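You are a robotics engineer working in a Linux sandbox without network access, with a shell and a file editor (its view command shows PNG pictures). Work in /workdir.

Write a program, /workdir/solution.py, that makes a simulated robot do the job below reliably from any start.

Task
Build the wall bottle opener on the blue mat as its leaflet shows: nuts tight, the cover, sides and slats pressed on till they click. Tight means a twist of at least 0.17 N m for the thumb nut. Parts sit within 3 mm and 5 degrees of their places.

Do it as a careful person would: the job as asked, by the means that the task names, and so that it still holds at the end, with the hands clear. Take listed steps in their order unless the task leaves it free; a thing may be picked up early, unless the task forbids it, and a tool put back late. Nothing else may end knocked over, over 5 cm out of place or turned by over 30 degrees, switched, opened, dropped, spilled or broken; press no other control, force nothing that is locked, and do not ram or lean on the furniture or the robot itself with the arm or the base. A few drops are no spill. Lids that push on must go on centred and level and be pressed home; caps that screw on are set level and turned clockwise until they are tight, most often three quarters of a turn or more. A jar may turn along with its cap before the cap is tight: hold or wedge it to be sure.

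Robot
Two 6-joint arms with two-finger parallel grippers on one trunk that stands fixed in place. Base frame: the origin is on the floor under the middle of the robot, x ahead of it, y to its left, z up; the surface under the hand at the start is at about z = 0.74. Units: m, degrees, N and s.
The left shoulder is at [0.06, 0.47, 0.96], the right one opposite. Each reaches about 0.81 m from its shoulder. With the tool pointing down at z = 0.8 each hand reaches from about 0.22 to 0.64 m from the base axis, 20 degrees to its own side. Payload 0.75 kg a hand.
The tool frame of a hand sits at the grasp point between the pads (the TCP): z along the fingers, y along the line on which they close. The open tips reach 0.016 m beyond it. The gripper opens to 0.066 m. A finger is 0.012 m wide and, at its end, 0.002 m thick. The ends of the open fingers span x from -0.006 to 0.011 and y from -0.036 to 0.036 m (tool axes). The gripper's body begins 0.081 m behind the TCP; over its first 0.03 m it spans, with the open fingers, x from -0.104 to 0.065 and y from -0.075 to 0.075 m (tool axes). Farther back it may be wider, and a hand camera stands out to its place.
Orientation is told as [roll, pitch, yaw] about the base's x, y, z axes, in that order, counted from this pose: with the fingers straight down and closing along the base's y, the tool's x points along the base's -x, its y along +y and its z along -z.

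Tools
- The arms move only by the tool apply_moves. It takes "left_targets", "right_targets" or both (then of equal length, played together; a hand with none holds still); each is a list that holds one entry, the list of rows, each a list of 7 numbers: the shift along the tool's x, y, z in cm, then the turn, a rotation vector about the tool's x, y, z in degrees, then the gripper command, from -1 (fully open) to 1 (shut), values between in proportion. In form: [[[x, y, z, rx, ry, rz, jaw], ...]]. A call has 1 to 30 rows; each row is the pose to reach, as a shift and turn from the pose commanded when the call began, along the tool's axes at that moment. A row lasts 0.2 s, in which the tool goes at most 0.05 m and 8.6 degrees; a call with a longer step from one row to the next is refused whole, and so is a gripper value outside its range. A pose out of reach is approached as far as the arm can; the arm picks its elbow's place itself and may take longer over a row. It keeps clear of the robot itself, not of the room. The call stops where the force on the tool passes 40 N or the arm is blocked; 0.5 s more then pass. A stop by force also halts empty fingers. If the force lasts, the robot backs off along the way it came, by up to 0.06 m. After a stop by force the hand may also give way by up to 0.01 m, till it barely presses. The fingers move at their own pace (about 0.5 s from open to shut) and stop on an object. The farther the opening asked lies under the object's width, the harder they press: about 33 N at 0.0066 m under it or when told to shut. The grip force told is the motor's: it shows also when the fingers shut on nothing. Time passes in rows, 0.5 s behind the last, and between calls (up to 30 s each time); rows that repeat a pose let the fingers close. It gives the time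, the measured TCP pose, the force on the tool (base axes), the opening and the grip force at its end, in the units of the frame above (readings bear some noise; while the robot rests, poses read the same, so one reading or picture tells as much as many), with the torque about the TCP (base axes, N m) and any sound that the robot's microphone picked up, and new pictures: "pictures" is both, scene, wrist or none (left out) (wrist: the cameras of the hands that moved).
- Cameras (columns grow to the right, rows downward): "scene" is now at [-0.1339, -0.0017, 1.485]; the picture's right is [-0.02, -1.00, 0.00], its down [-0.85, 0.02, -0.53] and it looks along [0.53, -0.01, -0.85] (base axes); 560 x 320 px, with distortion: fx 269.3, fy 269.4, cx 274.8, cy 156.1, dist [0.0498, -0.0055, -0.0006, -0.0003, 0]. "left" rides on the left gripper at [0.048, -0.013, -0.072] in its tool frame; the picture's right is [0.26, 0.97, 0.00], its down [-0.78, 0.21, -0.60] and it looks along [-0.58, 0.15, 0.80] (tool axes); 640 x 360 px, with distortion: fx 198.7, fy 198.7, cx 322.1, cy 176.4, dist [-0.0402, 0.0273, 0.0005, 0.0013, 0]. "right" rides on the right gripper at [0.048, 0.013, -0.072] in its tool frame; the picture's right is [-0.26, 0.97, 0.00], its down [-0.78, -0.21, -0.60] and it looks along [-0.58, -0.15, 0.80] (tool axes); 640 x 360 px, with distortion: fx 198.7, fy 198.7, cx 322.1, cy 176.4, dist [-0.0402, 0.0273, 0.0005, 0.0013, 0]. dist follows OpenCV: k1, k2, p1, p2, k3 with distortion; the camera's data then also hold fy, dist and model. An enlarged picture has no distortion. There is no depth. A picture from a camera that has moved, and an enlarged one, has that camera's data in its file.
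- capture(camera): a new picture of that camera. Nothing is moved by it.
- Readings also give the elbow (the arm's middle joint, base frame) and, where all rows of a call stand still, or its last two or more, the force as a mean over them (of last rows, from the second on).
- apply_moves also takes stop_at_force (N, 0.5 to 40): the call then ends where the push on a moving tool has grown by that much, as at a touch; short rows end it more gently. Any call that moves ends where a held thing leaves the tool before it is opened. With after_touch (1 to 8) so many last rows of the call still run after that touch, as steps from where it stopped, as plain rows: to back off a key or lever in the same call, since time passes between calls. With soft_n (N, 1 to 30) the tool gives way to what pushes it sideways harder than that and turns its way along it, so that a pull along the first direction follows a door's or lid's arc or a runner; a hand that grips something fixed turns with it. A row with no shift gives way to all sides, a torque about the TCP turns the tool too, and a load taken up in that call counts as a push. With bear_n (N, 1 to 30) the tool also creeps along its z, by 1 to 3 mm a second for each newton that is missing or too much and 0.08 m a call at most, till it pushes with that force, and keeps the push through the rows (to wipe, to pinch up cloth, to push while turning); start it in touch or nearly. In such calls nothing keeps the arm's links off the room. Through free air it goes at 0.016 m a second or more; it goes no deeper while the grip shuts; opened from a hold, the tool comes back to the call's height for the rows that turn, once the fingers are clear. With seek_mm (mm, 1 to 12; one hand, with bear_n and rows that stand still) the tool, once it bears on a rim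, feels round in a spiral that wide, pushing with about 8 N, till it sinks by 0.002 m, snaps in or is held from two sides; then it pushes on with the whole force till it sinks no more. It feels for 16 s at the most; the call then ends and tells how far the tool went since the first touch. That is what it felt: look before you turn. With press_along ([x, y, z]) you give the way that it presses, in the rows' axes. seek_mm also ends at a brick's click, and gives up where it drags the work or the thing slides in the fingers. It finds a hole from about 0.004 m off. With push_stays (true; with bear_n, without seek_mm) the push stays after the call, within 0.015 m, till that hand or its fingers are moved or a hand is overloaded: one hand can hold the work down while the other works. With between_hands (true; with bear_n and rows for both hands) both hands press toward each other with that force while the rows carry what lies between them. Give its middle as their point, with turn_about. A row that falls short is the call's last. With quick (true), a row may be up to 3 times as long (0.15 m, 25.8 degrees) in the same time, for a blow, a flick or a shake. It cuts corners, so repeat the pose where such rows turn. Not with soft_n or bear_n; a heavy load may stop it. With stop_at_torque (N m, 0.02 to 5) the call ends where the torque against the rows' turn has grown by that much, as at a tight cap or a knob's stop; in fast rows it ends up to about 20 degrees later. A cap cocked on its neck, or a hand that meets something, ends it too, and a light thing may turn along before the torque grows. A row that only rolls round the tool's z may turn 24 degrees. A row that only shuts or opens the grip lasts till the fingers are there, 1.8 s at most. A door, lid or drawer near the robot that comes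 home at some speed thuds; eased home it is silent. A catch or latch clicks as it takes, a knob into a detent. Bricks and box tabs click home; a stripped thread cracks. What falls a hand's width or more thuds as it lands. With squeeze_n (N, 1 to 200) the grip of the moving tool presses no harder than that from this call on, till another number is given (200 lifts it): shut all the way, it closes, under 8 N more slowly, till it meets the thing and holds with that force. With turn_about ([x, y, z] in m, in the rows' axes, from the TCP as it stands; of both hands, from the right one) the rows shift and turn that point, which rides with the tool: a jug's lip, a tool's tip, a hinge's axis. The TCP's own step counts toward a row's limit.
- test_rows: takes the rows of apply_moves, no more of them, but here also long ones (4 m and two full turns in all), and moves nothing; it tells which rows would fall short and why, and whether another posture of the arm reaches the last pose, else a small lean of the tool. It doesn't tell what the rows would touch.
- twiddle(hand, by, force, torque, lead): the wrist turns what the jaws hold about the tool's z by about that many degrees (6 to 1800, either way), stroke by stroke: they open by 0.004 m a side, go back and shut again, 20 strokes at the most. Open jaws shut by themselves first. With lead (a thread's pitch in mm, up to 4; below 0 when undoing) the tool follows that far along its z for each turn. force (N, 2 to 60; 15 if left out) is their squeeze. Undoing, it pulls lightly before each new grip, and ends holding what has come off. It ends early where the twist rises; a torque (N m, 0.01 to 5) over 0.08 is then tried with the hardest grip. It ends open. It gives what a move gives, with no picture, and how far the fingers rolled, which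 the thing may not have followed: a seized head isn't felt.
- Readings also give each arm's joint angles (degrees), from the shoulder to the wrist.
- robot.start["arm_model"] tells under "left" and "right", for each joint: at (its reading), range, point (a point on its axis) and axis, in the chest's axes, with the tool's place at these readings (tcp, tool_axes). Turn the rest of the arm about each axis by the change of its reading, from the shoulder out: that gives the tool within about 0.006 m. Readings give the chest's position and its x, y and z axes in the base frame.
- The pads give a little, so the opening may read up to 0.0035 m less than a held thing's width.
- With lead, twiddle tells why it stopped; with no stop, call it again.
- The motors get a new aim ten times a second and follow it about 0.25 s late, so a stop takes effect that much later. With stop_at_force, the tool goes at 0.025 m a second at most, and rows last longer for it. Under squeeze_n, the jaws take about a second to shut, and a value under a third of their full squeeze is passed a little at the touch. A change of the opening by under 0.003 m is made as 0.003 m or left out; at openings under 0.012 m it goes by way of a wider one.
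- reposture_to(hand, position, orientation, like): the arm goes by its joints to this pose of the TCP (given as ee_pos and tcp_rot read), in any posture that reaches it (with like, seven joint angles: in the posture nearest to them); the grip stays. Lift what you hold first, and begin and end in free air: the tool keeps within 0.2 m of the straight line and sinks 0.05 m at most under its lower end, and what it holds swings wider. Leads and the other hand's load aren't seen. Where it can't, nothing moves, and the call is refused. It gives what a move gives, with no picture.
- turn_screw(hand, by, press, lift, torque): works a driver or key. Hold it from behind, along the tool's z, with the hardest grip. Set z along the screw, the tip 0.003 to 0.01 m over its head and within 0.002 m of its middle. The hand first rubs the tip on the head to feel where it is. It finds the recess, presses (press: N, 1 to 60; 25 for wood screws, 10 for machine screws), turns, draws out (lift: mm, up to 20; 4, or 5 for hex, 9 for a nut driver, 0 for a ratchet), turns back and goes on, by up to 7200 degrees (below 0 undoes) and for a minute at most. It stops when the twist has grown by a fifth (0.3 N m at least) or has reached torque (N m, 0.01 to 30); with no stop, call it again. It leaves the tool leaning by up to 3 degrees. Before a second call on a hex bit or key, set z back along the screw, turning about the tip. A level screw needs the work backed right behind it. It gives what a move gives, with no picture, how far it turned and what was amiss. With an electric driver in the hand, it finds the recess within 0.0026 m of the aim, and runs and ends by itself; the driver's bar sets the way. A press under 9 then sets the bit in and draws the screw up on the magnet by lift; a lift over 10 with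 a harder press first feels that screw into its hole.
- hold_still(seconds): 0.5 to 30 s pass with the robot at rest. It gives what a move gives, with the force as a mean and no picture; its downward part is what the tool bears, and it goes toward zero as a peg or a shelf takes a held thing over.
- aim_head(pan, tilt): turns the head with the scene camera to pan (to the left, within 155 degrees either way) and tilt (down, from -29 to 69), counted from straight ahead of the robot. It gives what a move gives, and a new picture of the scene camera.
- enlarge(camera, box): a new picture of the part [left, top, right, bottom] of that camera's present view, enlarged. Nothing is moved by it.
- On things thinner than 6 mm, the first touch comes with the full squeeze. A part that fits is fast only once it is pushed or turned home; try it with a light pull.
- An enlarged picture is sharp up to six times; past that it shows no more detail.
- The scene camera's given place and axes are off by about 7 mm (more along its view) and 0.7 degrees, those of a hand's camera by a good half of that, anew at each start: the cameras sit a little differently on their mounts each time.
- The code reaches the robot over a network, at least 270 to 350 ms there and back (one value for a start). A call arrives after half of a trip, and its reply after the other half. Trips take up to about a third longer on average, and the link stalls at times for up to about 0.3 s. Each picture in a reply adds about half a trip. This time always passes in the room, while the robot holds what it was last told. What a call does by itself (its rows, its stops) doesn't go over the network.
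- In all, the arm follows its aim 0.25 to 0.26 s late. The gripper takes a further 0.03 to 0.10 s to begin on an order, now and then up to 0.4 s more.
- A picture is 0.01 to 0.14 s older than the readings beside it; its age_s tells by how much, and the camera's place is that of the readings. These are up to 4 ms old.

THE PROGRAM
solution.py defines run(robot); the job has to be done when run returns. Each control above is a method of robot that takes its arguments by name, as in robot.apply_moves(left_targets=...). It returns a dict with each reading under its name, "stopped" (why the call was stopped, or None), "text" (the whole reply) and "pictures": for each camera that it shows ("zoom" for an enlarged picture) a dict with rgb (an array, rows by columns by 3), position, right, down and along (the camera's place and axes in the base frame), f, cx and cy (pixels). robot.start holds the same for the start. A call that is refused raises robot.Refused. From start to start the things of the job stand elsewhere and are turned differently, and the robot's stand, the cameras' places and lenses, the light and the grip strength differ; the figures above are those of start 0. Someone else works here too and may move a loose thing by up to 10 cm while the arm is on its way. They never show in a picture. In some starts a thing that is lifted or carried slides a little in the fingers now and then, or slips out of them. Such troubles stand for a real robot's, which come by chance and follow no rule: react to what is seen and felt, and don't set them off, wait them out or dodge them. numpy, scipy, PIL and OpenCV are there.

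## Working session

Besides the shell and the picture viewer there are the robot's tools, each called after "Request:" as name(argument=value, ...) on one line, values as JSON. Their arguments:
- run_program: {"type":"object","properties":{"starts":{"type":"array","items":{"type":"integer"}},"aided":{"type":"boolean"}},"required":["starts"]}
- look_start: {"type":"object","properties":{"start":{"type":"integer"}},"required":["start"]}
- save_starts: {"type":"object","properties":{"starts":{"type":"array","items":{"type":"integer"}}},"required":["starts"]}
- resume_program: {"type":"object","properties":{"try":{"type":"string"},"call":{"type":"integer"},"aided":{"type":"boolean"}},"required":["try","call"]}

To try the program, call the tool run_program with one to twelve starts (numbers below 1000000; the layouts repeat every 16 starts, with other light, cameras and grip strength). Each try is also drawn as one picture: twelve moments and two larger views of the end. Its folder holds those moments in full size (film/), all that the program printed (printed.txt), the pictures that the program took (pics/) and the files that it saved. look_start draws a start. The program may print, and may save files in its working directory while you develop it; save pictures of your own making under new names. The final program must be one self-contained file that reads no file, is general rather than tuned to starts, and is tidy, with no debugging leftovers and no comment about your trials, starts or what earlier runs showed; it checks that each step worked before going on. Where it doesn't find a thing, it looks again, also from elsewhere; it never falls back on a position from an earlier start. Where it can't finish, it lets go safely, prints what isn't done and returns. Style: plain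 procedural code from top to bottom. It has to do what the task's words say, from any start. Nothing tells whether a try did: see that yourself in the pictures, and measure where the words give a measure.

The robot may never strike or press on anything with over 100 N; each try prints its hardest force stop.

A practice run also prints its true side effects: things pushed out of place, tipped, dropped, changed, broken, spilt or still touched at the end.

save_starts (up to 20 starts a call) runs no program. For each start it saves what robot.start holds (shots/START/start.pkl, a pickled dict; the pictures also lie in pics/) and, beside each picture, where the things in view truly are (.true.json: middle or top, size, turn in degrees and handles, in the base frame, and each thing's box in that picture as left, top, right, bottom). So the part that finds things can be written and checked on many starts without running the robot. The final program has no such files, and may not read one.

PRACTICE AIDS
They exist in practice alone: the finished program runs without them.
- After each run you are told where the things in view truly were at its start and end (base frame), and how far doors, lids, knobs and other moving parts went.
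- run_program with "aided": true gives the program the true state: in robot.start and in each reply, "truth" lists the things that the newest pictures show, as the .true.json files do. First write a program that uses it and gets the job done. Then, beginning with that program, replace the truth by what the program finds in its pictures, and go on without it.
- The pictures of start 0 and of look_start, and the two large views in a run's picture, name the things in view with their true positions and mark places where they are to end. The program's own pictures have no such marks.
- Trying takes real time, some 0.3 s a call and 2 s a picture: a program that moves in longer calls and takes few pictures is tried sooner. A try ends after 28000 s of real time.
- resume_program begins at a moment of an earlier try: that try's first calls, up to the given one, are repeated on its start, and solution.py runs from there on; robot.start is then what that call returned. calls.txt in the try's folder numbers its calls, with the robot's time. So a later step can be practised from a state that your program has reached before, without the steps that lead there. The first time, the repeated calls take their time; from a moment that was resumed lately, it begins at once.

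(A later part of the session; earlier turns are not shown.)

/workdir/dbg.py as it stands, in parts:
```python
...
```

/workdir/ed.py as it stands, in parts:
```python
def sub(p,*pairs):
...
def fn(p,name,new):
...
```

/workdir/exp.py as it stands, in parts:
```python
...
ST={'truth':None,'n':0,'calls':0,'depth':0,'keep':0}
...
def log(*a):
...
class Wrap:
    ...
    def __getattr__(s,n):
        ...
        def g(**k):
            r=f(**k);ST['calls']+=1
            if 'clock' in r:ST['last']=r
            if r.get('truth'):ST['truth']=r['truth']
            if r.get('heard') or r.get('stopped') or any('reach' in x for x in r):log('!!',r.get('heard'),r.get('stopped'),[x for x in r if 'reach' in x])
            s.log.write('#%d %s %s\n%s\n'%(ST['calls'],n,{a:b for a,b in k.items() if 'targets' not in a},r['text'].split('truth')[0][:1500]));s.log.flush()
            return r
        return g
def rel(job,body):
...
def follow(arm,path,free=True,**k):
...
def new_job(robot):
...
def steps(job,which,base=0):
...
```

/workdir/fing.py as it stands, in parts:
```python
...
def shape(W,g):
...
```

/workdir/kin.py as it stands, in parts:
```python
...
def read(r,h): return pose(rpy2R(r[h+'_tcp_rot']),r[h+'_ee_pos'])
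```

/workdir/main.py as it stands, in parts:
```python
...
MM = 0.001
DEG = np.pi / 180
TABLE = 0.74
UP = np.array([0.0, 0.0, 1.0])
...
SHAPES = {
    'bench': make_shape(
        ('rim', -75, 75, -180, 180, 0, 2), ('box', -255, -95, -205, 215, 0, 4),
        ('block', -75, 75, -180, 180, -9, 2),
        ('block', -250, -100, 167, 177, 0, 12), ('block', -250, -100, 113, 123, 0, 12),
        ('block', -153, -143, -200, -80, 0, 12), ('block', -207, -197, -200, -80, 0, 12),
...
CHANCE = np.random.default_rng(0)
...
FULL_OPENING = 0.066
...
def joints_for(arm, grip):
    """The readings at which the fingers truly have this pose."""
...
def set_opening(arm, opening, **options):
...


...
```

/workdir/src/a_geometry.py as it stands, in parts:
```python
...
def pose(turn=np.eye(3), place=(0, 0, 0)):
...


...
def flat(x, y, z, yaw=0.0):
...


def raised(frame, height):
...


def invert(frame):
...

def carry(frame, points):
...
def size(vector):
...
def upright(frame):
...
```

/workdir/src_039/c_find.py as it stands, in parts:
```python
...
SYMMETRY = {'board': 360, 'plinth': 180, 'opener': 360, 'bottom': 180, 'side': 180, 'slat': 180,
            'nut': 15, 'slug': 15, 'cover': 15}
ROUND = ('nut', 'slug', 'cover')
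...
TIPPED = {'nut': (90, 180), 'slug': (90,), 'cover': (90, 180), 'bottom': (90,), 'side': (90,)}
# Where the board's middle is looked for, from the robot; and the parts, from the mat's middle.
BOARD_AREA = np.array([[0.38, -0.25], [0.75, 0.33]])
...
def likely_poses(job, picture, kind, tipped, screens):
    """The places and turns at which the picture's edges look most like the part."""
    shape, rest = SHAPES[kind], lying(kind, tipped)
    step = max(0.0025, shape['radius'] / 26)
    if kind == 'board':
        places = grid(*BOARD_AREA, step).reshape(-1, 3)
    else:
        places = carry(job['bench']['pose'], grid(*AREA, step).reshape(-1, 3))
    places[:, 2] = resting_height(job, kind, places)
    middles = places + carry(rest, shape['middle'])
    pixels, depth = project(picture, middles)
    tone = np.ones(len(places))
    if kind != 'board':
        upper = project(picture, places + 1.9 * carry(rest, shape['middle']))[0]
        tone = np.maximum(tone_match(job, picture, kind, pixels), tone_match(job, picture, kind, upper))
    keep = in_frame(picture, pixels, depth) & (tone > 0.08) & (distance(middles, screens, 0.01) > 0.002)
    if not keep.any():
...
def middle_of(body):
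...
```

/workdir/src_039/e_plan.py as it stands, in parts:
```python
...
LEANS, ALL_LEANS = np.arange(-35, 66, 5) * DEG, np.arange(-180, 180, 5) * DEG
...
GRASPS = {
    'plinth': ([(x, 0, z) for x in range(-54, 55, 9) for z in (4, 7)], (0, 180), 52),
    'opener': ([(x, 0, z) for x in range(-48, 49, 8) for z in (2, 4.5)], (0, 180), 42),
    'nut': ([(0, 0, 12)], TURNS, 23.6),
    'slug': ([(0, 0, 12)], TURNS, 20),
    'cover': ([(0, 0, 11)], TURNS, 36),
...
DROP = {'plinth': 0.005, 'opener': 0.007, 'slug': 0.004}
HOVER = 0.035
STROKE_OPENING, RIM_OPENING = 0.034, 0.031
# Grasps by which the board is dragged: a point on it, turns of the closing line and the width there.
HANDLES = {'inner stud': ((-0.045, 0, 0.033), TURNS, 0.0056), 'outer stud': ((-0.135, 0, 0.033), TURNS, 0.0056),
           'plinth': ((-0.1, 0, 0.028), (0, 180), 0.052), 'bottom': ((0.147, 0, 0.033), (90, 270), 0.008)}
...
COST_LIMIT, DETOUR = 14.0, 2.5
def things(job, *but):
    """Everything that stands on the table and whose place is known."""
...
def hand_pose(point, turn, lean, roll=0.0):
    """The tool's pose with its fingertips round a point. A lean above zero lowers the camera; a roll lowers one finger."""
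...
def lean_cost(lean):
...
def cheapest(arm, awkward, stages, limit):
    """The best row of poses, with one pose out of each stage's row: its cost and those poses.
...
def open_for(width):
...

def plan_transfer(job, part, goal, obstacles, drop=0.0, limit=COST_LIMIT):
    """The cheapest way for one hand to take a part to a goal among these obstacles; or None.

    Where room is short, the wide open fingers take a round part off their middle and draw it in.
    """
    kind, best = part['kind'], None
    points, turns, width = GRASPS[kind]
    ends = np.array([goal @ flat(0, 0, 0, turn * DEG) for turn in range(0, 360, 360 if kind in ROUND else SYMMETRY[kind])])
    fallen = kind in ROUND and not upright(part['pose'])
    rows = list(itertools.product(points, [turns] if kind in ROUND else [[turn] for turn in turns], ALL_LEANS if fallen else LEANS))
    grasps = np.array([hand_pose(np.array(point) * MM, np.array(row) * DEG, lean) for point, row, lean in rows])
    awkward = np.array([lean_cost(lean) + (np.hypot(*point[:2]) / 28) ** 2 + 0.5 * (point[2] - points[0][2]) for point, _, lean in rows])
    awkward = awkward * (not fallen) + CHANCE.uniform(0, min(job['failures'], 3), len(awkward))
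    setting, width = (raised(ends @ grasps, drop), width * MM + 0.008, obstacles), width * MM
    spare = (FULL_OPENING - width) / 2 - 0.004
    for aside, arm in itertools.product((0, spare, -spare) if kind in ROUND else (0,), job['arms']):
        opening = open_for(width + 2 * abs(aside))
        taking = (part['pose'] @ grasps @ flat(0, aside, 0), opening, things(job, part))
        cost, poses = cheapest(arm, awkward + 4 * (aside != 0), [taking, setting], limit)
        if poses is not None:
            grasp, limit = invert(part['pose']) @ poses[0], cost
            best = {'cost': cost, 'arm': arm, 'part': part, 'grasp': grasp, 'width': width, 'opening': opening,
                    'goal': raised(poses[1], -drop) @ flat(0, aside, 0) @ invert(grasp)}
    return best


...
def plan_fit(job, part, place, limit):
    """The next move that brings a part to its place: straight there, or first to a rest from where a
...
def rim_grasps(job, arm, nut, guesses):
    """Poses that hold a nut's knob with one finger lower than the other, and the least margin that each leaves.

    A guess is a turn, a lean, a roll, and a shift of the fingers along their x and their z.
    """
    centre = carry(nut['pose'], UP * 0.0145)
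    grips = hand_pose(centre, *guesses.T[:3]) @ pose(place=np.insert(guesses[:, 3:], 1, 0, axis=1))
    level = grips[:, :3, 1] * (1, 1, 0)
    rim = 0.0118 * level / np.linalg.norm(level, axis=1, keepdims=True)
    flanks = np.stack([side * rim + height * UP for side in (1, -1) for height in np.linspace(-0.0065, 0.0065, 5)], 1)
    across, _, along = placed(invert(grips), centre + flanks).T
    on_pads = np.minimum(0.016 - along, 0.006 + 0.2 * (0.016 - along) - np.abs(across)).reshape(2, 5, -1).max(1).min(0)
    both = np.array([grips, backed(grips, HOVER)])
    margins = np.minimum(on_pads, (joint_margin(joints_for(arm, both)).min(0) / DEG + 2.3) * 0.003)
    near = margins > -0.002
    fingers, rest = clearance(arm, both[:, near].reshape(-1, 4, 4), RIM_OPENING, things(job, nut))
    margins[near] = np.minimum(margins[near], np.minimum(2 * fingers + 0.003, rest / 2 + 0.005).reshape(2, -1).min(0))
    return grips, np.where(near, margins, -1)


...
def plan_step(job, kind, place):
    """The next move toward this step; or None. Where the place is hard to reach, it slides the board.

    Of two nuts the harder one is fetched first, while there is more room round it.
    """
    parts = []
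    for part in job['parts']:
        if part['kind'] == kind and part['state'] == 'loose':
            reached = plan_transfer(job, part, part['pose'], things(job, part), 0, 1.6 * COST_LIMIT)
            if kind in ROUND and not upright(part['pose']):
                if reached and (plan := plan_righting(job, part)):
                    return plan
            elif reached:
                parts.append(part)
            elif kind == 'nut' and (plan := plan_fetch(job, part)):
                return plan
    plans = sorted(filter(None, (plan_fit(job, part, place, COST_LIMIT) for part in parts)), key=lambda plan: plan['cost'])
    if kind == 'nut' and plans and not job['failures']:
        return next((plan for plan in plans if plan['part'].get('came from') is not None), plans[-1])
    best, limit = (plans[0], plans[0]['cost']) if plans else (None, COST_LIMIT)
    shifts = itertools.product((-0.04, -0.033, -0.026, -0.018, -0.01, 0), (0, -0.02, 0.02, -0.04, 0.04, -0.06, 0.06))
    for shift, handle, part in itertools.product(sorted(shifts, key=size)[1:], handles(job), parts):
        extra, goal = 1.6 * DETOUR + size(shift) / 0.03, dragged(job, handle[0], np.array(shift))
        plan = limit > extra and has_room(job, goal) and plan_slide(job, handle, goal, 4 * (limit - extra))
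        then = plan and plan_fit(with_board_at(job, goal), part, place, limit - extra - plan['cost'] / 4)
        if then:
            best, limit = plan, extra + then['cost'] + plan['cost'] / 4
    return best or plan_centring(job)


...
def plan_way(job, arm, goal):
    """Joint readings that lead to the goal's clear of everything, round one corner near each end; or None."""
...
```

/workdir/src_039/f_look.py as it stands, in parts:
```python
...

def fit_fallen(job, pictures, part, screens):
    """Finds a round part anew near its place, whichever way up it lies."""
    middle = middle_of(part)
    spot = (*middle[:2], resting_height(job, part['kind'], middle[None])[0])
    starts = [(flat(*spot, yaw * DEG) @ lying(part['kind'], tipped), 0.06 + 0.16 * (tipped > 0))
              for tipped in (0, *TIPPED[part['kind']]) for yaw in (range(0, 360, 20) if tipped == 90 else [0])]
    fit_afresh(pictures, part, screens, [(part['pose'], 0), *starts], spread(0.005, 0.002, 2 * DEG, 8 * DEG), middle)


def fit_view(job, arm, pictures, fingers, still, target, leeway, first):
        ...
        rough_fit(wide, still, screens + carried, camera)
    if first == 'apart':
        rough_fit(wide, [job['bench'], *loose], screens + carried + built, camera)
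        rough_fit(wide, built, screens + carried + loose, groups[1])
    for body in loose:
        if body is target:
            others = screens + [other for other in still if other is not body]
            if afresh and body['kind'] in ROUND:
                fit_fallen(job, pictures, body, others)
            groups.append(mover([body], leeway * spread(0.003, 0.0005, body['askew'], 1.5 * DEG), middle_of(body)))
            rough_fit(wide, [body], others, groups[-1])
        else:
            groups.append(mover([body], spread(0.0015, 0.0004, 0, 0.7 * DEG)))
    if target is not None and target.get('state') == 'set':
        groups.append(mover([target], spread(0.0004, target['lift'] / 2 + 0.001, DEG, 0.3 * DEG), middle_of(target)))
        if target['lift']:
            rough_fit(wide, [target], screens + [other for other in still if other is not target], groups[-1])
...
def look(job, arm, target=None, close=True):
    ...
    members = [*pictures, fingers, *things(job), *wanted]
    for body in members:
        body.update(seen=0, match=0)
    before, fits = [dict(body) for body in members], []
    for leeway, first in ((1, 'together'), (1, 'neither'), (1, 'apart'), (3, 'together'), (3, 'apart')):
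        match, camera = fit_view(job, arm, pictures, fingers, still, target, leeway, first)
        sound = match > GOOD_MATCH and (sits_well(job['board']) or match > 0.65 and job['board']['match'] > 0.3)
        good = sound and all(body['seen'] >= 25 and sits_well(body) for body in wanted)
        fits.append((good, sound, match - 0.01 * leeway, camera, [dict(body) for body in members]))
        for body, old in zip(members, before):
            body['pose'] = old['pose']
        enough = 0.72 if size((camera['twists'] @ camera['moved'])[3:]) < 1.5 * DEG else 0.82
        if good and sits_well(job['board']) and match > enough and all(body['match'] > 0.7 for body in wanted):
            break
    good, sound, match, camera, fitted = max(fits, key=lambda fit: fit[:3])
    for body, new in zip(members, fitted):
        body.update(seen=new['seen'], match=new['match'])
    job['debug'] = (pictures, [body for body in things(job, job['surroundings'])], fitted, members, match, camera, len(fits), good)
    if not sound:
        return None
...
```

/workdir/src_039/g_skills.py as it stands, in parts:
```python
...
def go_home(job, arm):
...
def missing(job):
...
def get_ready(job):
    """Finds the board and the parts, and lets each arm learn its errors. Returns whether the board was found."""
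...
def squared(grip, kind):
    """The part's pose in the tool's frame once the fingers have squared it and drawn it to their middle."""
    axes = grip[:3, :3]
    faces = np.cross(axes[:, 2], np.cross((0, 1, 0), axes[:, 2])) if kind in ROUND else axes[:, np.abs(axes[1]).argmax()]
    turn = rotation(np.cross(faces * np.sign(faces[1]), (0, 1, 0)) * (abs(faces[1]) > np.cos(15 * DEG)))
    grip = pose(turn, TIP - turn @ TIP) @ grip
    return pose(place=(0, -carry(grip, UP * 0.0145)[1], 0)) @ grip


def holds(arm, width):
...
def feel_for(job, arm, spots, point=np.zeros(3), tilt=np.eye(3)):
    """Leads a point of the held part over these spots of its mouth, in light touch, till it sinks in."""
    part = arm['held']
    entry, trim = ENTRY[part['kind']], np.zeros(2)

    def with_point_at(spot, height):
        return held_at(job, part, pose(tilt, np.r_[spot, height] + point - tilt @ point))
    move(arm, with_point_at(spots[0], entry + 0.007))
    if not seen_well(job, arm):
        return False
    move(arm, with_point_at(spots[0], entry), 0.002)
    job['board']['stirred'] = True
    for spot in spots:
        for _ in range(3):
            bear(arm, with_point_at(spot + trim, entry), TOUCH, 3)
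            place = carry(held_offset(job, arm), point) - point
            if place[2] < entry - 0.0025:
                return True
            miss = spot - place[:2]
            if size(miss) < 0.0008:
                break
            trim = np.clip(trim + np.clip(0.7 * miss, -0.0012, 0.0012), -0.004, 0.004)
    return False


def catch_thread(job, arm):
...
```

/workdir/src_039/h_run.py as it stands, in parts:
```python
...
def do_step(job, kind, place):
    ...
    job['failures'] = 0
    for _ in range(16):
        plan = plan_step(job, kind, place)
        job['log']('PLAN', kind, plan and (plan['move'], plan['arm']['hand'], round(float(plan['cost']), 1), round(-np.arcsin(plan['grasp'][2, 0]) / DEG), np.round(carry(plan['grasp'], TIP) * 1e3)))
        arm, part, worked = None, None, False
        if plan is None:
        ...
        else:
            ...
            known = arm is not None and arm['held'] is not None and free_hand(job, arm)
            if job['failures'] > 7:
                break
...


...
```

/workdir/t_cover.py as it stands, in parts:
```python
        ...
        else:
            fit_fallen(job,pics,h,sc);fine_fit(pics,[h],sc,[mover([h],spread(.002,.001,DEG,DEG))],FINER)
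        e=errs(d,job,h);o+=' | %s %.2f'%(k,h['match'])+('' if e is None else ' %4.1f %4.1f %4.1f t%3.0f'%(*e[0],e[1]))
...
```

```bash
cd /workdir; export PYTHONPATH=.:$PYTHONPATH OMP_NUM_THREADS=1; python3 - <<'E'
from ed import *
fn('c_find.py','resting_height','''
def resting_height(bodies, kind, points):
    """The height of that among the bodies on which a part rests when its middle is over these points."""
    if kind == 'board':
        return np.full(points.shape[:-1], TABLE + 0.002)
    height = np.full(points.shape[:-1], TABLE)
    for body in bodies:
        reach = 0.45 * SHAPES[kind]['radius'] if body['kind'] == 'bench' and kind not in ROUND else 0
        local = carry(invert(body['pose']), points)[..., :2]
        for _, low, high in body['shape']['solids'][:SUPPORTS.get(body['kind'], 0)]:
            over = ((local > low[:2] - reach) & (local < high[:2] + reach)).all(-1)
            height = np.where(over, np.maximum(height, body['pose'][2, 3] + high[2]), height)
    return height
''')
sub('c_find.py',
("""# Where the board's middle is looked for""","""# How many of a shape's first solids have tops on which a part may come to rest.
SUPPORTS = {'bench': 7, 'surroundings': 3, 'board': 1, 'plinth': 1, 'opener': 1}
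# Where the board's middle is looked for"""),
("resting_height(job, kind, places)","resting_height(screens, kind, places)"))
sub('f_look.py',
("def fit_fallen(job, pictures, part, screens):","def fit_fallen(pictures, part, screens):"),
("resting_height(job, part['kind'], middle[None])","resting_height(screens, part['kind'], middle[None])"),
("fit_fallen(job, pictures, body, others)","fit_fallen(pictures, body, others)"),
("""        fits.append((good, sound, match - 0.01 * leeway, camera, [dict(body) for body in members]))
""","""        moved = camera['twists'] @ camera['moved']
        fits.append((good, sound, match - 0.01 * leeway - 3 * size(moved[:3]), camera, [dict(body) for body in members]))
"""),
("size((camera['twists'] @ camera['moved'])[3:]) < 1.5 * DEG","size(moved[3:]) < 1.5 * DEG"))
fn('e_plan.py','plan_transfer','''
def grasp_families(part):
    """Sets of grasps of a part, each with its rows of poses that hold it alike, their costs, and the width between the fingers.

    A fallen round part may be approached from any side, or be taken by its ends.
    """
    points, turns, width = GRASPS[part['kind']]
    fallen = part['kind'] in ROUND and not upright(part['pose'])
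    rows = list(itertools.product(points, [turns] if part['kind'] in ROUND else [[turn] for turn in turns], ALL_LEANS if fallen else LEANS))
    grasps = np.array([hand_pose(np.array(point) * MM, np.array(row) * DEG, lean) for point, row, lean in rows])
    if not fallen:
        costs = [lean_cost(lean) + (np.hypot(*point[:2]) / 28) ** 2 + 0.5 * (point[2] - points[0][2]) for point, _, lean in rows]
        return [(grasps, np.array(costs), width * MM)]
    middle = part['shape']['middle']
    by_ends = np.array([hand_pose(middle, np.array(turns) * DEG, 0, roll * DEG) for roll in (90, -90)])
    return [(grasps, np.zeros(len(rows)), width * MM), (by_ends, np.ones(2), 2 * middle[2])]


def plan_transfer(job, part, goal, obstacles, drop=0.0, limit=COST_LIMIT):
    """The cheapest way for one hand to take a part to a goal among these obstacles; or None.

    Where room is short, the wide open fingers take a round part off their middle and draw it in.
    """
    kind, best = part['kind'], None
    ends = np.array([goal @ flat(0, 0, 0, turn * DEG) for turn in range(0, 360, 360 if kind in ROUND else SYMMETRY[kind])])
    for grasps, awkward, width in grasp_families(part):
        awkward = awkward + CHANCE.uniform(0, min(job['failures'], 3), len(awkward))
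        setting = (raised(ends @ grasps, drop), width + 0.008, obstacles)
        spare = (FULL_OPENING - width) / 2 - 0.004
        for aside, arm in itertools.product((0, spare, -spare) if kind in ROUND else (0,), job['arms']):
            opening = open_for(width + 2 * abs(aside))
            taking = (part['pose'] @ grasps @ flat(0, aside, 0), opening, things(job, part))
            cost, poses = cheapest(arm, awkward + 4 * (aside != 0), [taking, setting], limit)
            if poses is not None:
                grasp, limit = invert(part['pose']) @ poses[0], cost
                best = {'cost': cost, 'arm': arm, 'part': part, 'grasp': grasp, 'width': width, 'opening': opening,
                        'goal': raised(poses[1], -drop) @ flat(0, aside, 0) @ invert(grasp)}
    return best
''')
sub('e_plan.py',
("""    Of two nuts the harder one is fetched first, while there is more room round it.
""","""    Of two nuts the harder one is fetched first, while there is more room round it. A part that lies
    in the way at the place goes before any other.
"""),
("""    plans = sorted(filter(None, (plan_fit(""","""    spot = carry(job['board']['pose'] @ place, SHAPES[kind]['middle'])
    parts = [part for part in parts if size(middle_of(part) - spot) < 0.04] or parts
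    plans = sorted(filter(None, (plan_fit("""))
sub('g_skills.py',
("""    return pose(place=(0, -carry(grip, UP * 0.0145)[1], 0)) @ grip""",
"""    middle = SHAPES[kind]['middle'] if abs(axes[1, 2]) > 0.9 else KNOB
    return pose(place=(0, -carry(grip, middle)[1], 0)) @ grip"""),
("""    for spot in spots:
        for _ in range(3):""","""    for count, spot in enumerate(spots):
        for _ in range(3):"""),
("""            trim = np.clip(trim + np.clip(0.7 * miss, -0.0012, 0.0012), -0.004, 0.004)
""","""            trim = np.clip(trim + np.clip(0.7 * miss, -0.0012, 0.0012), -0.004, 0.004)
        if count > 1 and place[2] < entry - 0.0017:
            return True
"""))
sub('e_plan.py',("    centre = carry(nut['pose'], UP * 0.0145)\n","    centre = carry(nut['pose'], KNOB)\n"),
("STROKE_OPENING, RIM_OPENING = 0.034, 0.031\n","STROKE_OPENING, RIM_OPENING = 0.034, 0.031\nKNOB = UP * 0.0145\n"))
sub('h_run.py',("    for _ in range(16):\n        plan = plan_step","    for _ in range(40):\n        plan = plan_step"),("job['failures'] > 7","job['failures'] > 17"))
s=open('exp.py').read()
s=s.replace("""            if r.get('truth'):ST['truth']=r['truth']
""","""            if r.get('truth'):ST['truth']=r['truth']
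            if 'clock' in r:ST['all']=[]
            ST['all']=ST.get('all',[])+list(r.get('truth') or [])
""")
s+='''
RNG=np.random.default_rng()
DROPS={}
_travel=main.travel
def travel(job,arm,goal):
    p=arm['held']
    if p is None or not DROPS.get(p['kind']) or not holds(arm,p['width']) or ST.get('lifted') is not p or not upright(p['pose']):return _travel(job,arm,goal)
    ST['lifted']=None
    for o in job['arms']:
        if o is not arm:go_home(job,o)
    path=plan_way(job,arm,joints_for(arm,goal))
    if path is None:return False
    DROPS[p['kind']]-=1;k=int(RNG.integers(0,len(path)));path=np.vstack([arm['joints'],path,[path[-1]]*5])
    path[k:,4]+=RNG.uniform(-12,12)*DEG*(p['kind'] in ROUND);follow(arm,path[:k+1]);arm['opening']=min(.066,arm['gap']+.007);follow(arm,path[k+1:k+5]);set_opening(arm,0);log('INJECTED DROP',p['kind'],k,len(path)-6);return False
main.travel=travel
_pick=main.pick_up
def pick_up(job,plan):
    r=_pick(job,plan);ST['lifted']=plan['part'];return r
main.pick_up=pick_up
_fm=main.find_missing
def find_missing(job,picture,screens=(),fallen=False):
    n=len(job['parts']);miss=missing(job)
    if fallen and miss:
        ST['nf']=ST.get('nf',0)+1
        pickle.dump(dict(pic=dict({k:picture[k] for k in('pose','focal','centre','lens')},image=cv2.imencode('.png',picture['image'].round().astype(np.uint8))[1]),bodies=[{k:x.get(k) for k in('kind','pose','state')} for x in things(job)],fingers=[(s['pose'],s['shape']) for s in screens],truth=ST['all'],missing=miss),open('F%03d.pkl'%ST['nf'],'wb'))
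    _fm(job,picture,screens,fallen)
    if fallen and miss:
        keep=ST['truth'];ST['truth']=ST['all']
        log('F%d'%ST['nf'],'hand' if screens else 'scene',miss,*['FOUND %s %.2f %s'%(b['kind'],b['merit'],rel(job,b)) for b in job['parts'][n:]]);ST['truth']=keep
main.find_missing=find_missing
def drops(robot,**which):
    job=new_job(Wrap(robot));ST['keep']=1;DROPS.update(which);main.screw_tight=lambda *a:True
    if not get_ready(job):print('NO BENCH');return
    steps(job,range(3))
    for a in job['arms']:go_home(job,a)
'''
open('exp.py','w').write(s)
E
sed -i 's/fit_fallen(job,pics/fit_fallen(pics/' t_grip4.py t_cover.py; python3 build.py; cat t_find.py; cat t_ly.py; (timeout 500 python3 t_find.py 0 > o0.txt & timeout 500 python3 t_find.py 1 > o1.txt; wait); cat o0.txt o1.txt | cut -c1-220
```

```text
from t_tone import *
def err(f,T):
    k=f['kind'];d=min((difference(t['pose'],f['pose']) for t in T if t['kind']==k),key=lambda d:size(d[:3]));per=SYMMETRY[k]
    return size(d[:3])*1e3,0 if k in ROUND else (d[5]/DEG+per/2)%per-per/2
for f in SET[int(sys.argv[1])::2]:
    job,p,T=getset(f);t=time.time();find_missing(job,p);t=time.time()-t
    bad=['%s %.0f/%.0f m%.2f'%(b['kind'],*err(b,T),b['merit']) for b in job['parts'] if err(b,T)[0]>3 or abs(err(b,T)[1])>3]
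    low=min(job['parts'],key=lambda b:b['merit']);o='%s low %s %.2f %s %s %.0fs |'%(f[13:-4],low['kind'],low['merit'],missing(job),bad,t)
    if len(sys.argv)>2:
        job['parts']=T
        for k in TONES:
            b=search(job,p,k,things(job),0,.3)
            if b and b['merit']>.42:o+=' %s %.2f(%.2f)'%(k,b['merit'],b['match'])
    print(o,flush=True)
from t_pl2 import *
def scene(s,kind):
    job=mk(s);done={'nut':2,'slug':4,'cover':5}[kind]
    for k,place in STEPS[:done]:
        p=[p for p in job['parts'] if p['kind']==k and p['state']=='loose'][0];p.update(pose=job['board']['pose']@place,state='set',place=place)
    return job,[p for p in job['parts'] if p['kind']==kind and p['state']=='loose'],STEPS[done][1]
def case(s,kind,tipped,rng):
    job,ps,place=scene(s,kind);part=ps[rng.integers(len(ps))]
    job['parts']=[p for p in job['parts'] if p is part or not any(p is q for q in ps)]+[dict(q,kind='slat') for q in ps if q is not part]
    p0=part['pose'][:3,3]
    for i in range(50):
        c=p0+np.r_[rng.normal(0,.015,2),0];c[2]=resting_height(job,kind,c[None])[0]
        part['pose']=flat(*c,rng.uniform(0,6.28))@lying(kind,tipped)
        if distance(carry(part['pose'],part['shape']['corners']),things(job,part)).min()>-.0005 and c[2]<TABLE+.005:break
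    t=time.time();o='';y=yaw_of(part['pose'])/DEG
    for i in range(5):
        pl=plan_step(job,kind,place)
        if pl is None:o+=' NONE';break
        if pl['move']=='slide':o+=slide(job,pl);part=[p for p in job['parts'] if p['kind']==kind and p['state']=='loose'][0];continue
        lean=lambda f:-np.arcsin((f@pl['grasp'])[2,0])/DEG
        o+=' %s-%s%.0f(%.0f>%.0f|%.0f)'%(pl['move'],pl['arm']['hand'][0],pl['cost'],lean(part['pose']),lean(pl['goal']),np.degrees(np.arccos(np.clip(pl['goal'][2,2],-1,1))));pl['part']['pose']=pl['goal']
        if pl['move']=='fit':break
    print(s,kind,tipped,np.round(c[:2],2),'%4.0f'%y,o,'%.0fs'%(time.time()-t),flush=True)
if __name__=='__main__':
    rng=np.random.default_rng(int(sys.argv[1]))
    for s in range(int(sys.argv[1]),16,2):
        for a in sys.argv[2:]:
            k,t=a.split(':');case(s,k,int(t),rng)
0 low slug 0.64 [] [] 12s |
2 low slug 0.71 [] [] 11s |
5 low slug 0.68 [] [] 11s |
17 low slug 0.72 [] [] 11s |
19 low slug 0.67 [] [] 11s |
21 low slug 0.65 [] [] 11s |
25 low slug 0.72 [] [] 10s |
27 low slug 0.63 [] [] 11s |
30 low nut 0.69 [] [] 11s |
34 low slug 0.69 ['nut'] [] 9s |
37 low slug 0.63 [] [] 11s |
40 low slug 0.66 [] [] 11s |
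42 low slug 0.66 [] [] 12s |
47 low slug 0.72 [] ['slug 3/0 m0.72'] 12s |
1 low slug 0.66 [] [] 12s |
3 low slug 0.65 [] [] 12s |
6 low slug 0.63 [] [] 11s |
18 low slug 0.70 [] [] 12s |
20 low slug 0.61 [] [] 11s |
23 low slug 0.71 [] [] 10s |
26 low slug 0.65 [] [] 11s |
28 low slug 0.61 [] [] 11s |
33 low slug 0.69 [] [] 11s |
36 low slug 0.63 [] [] 10s |
39 low slug 0.69 [] [] 10s |
41 low slug 0.66 [] [] 10s |
45 low slug 0.62 [] [] 12s |
```

```bash
cd /workdir; cat > solution.py <<'E'
import sys; sys.path.insert(0,'/workdir')
from exp import *
def run(robot): drops(robot,plinth=1,opener=1,nut=3)
E
```

```text
(no output)
```

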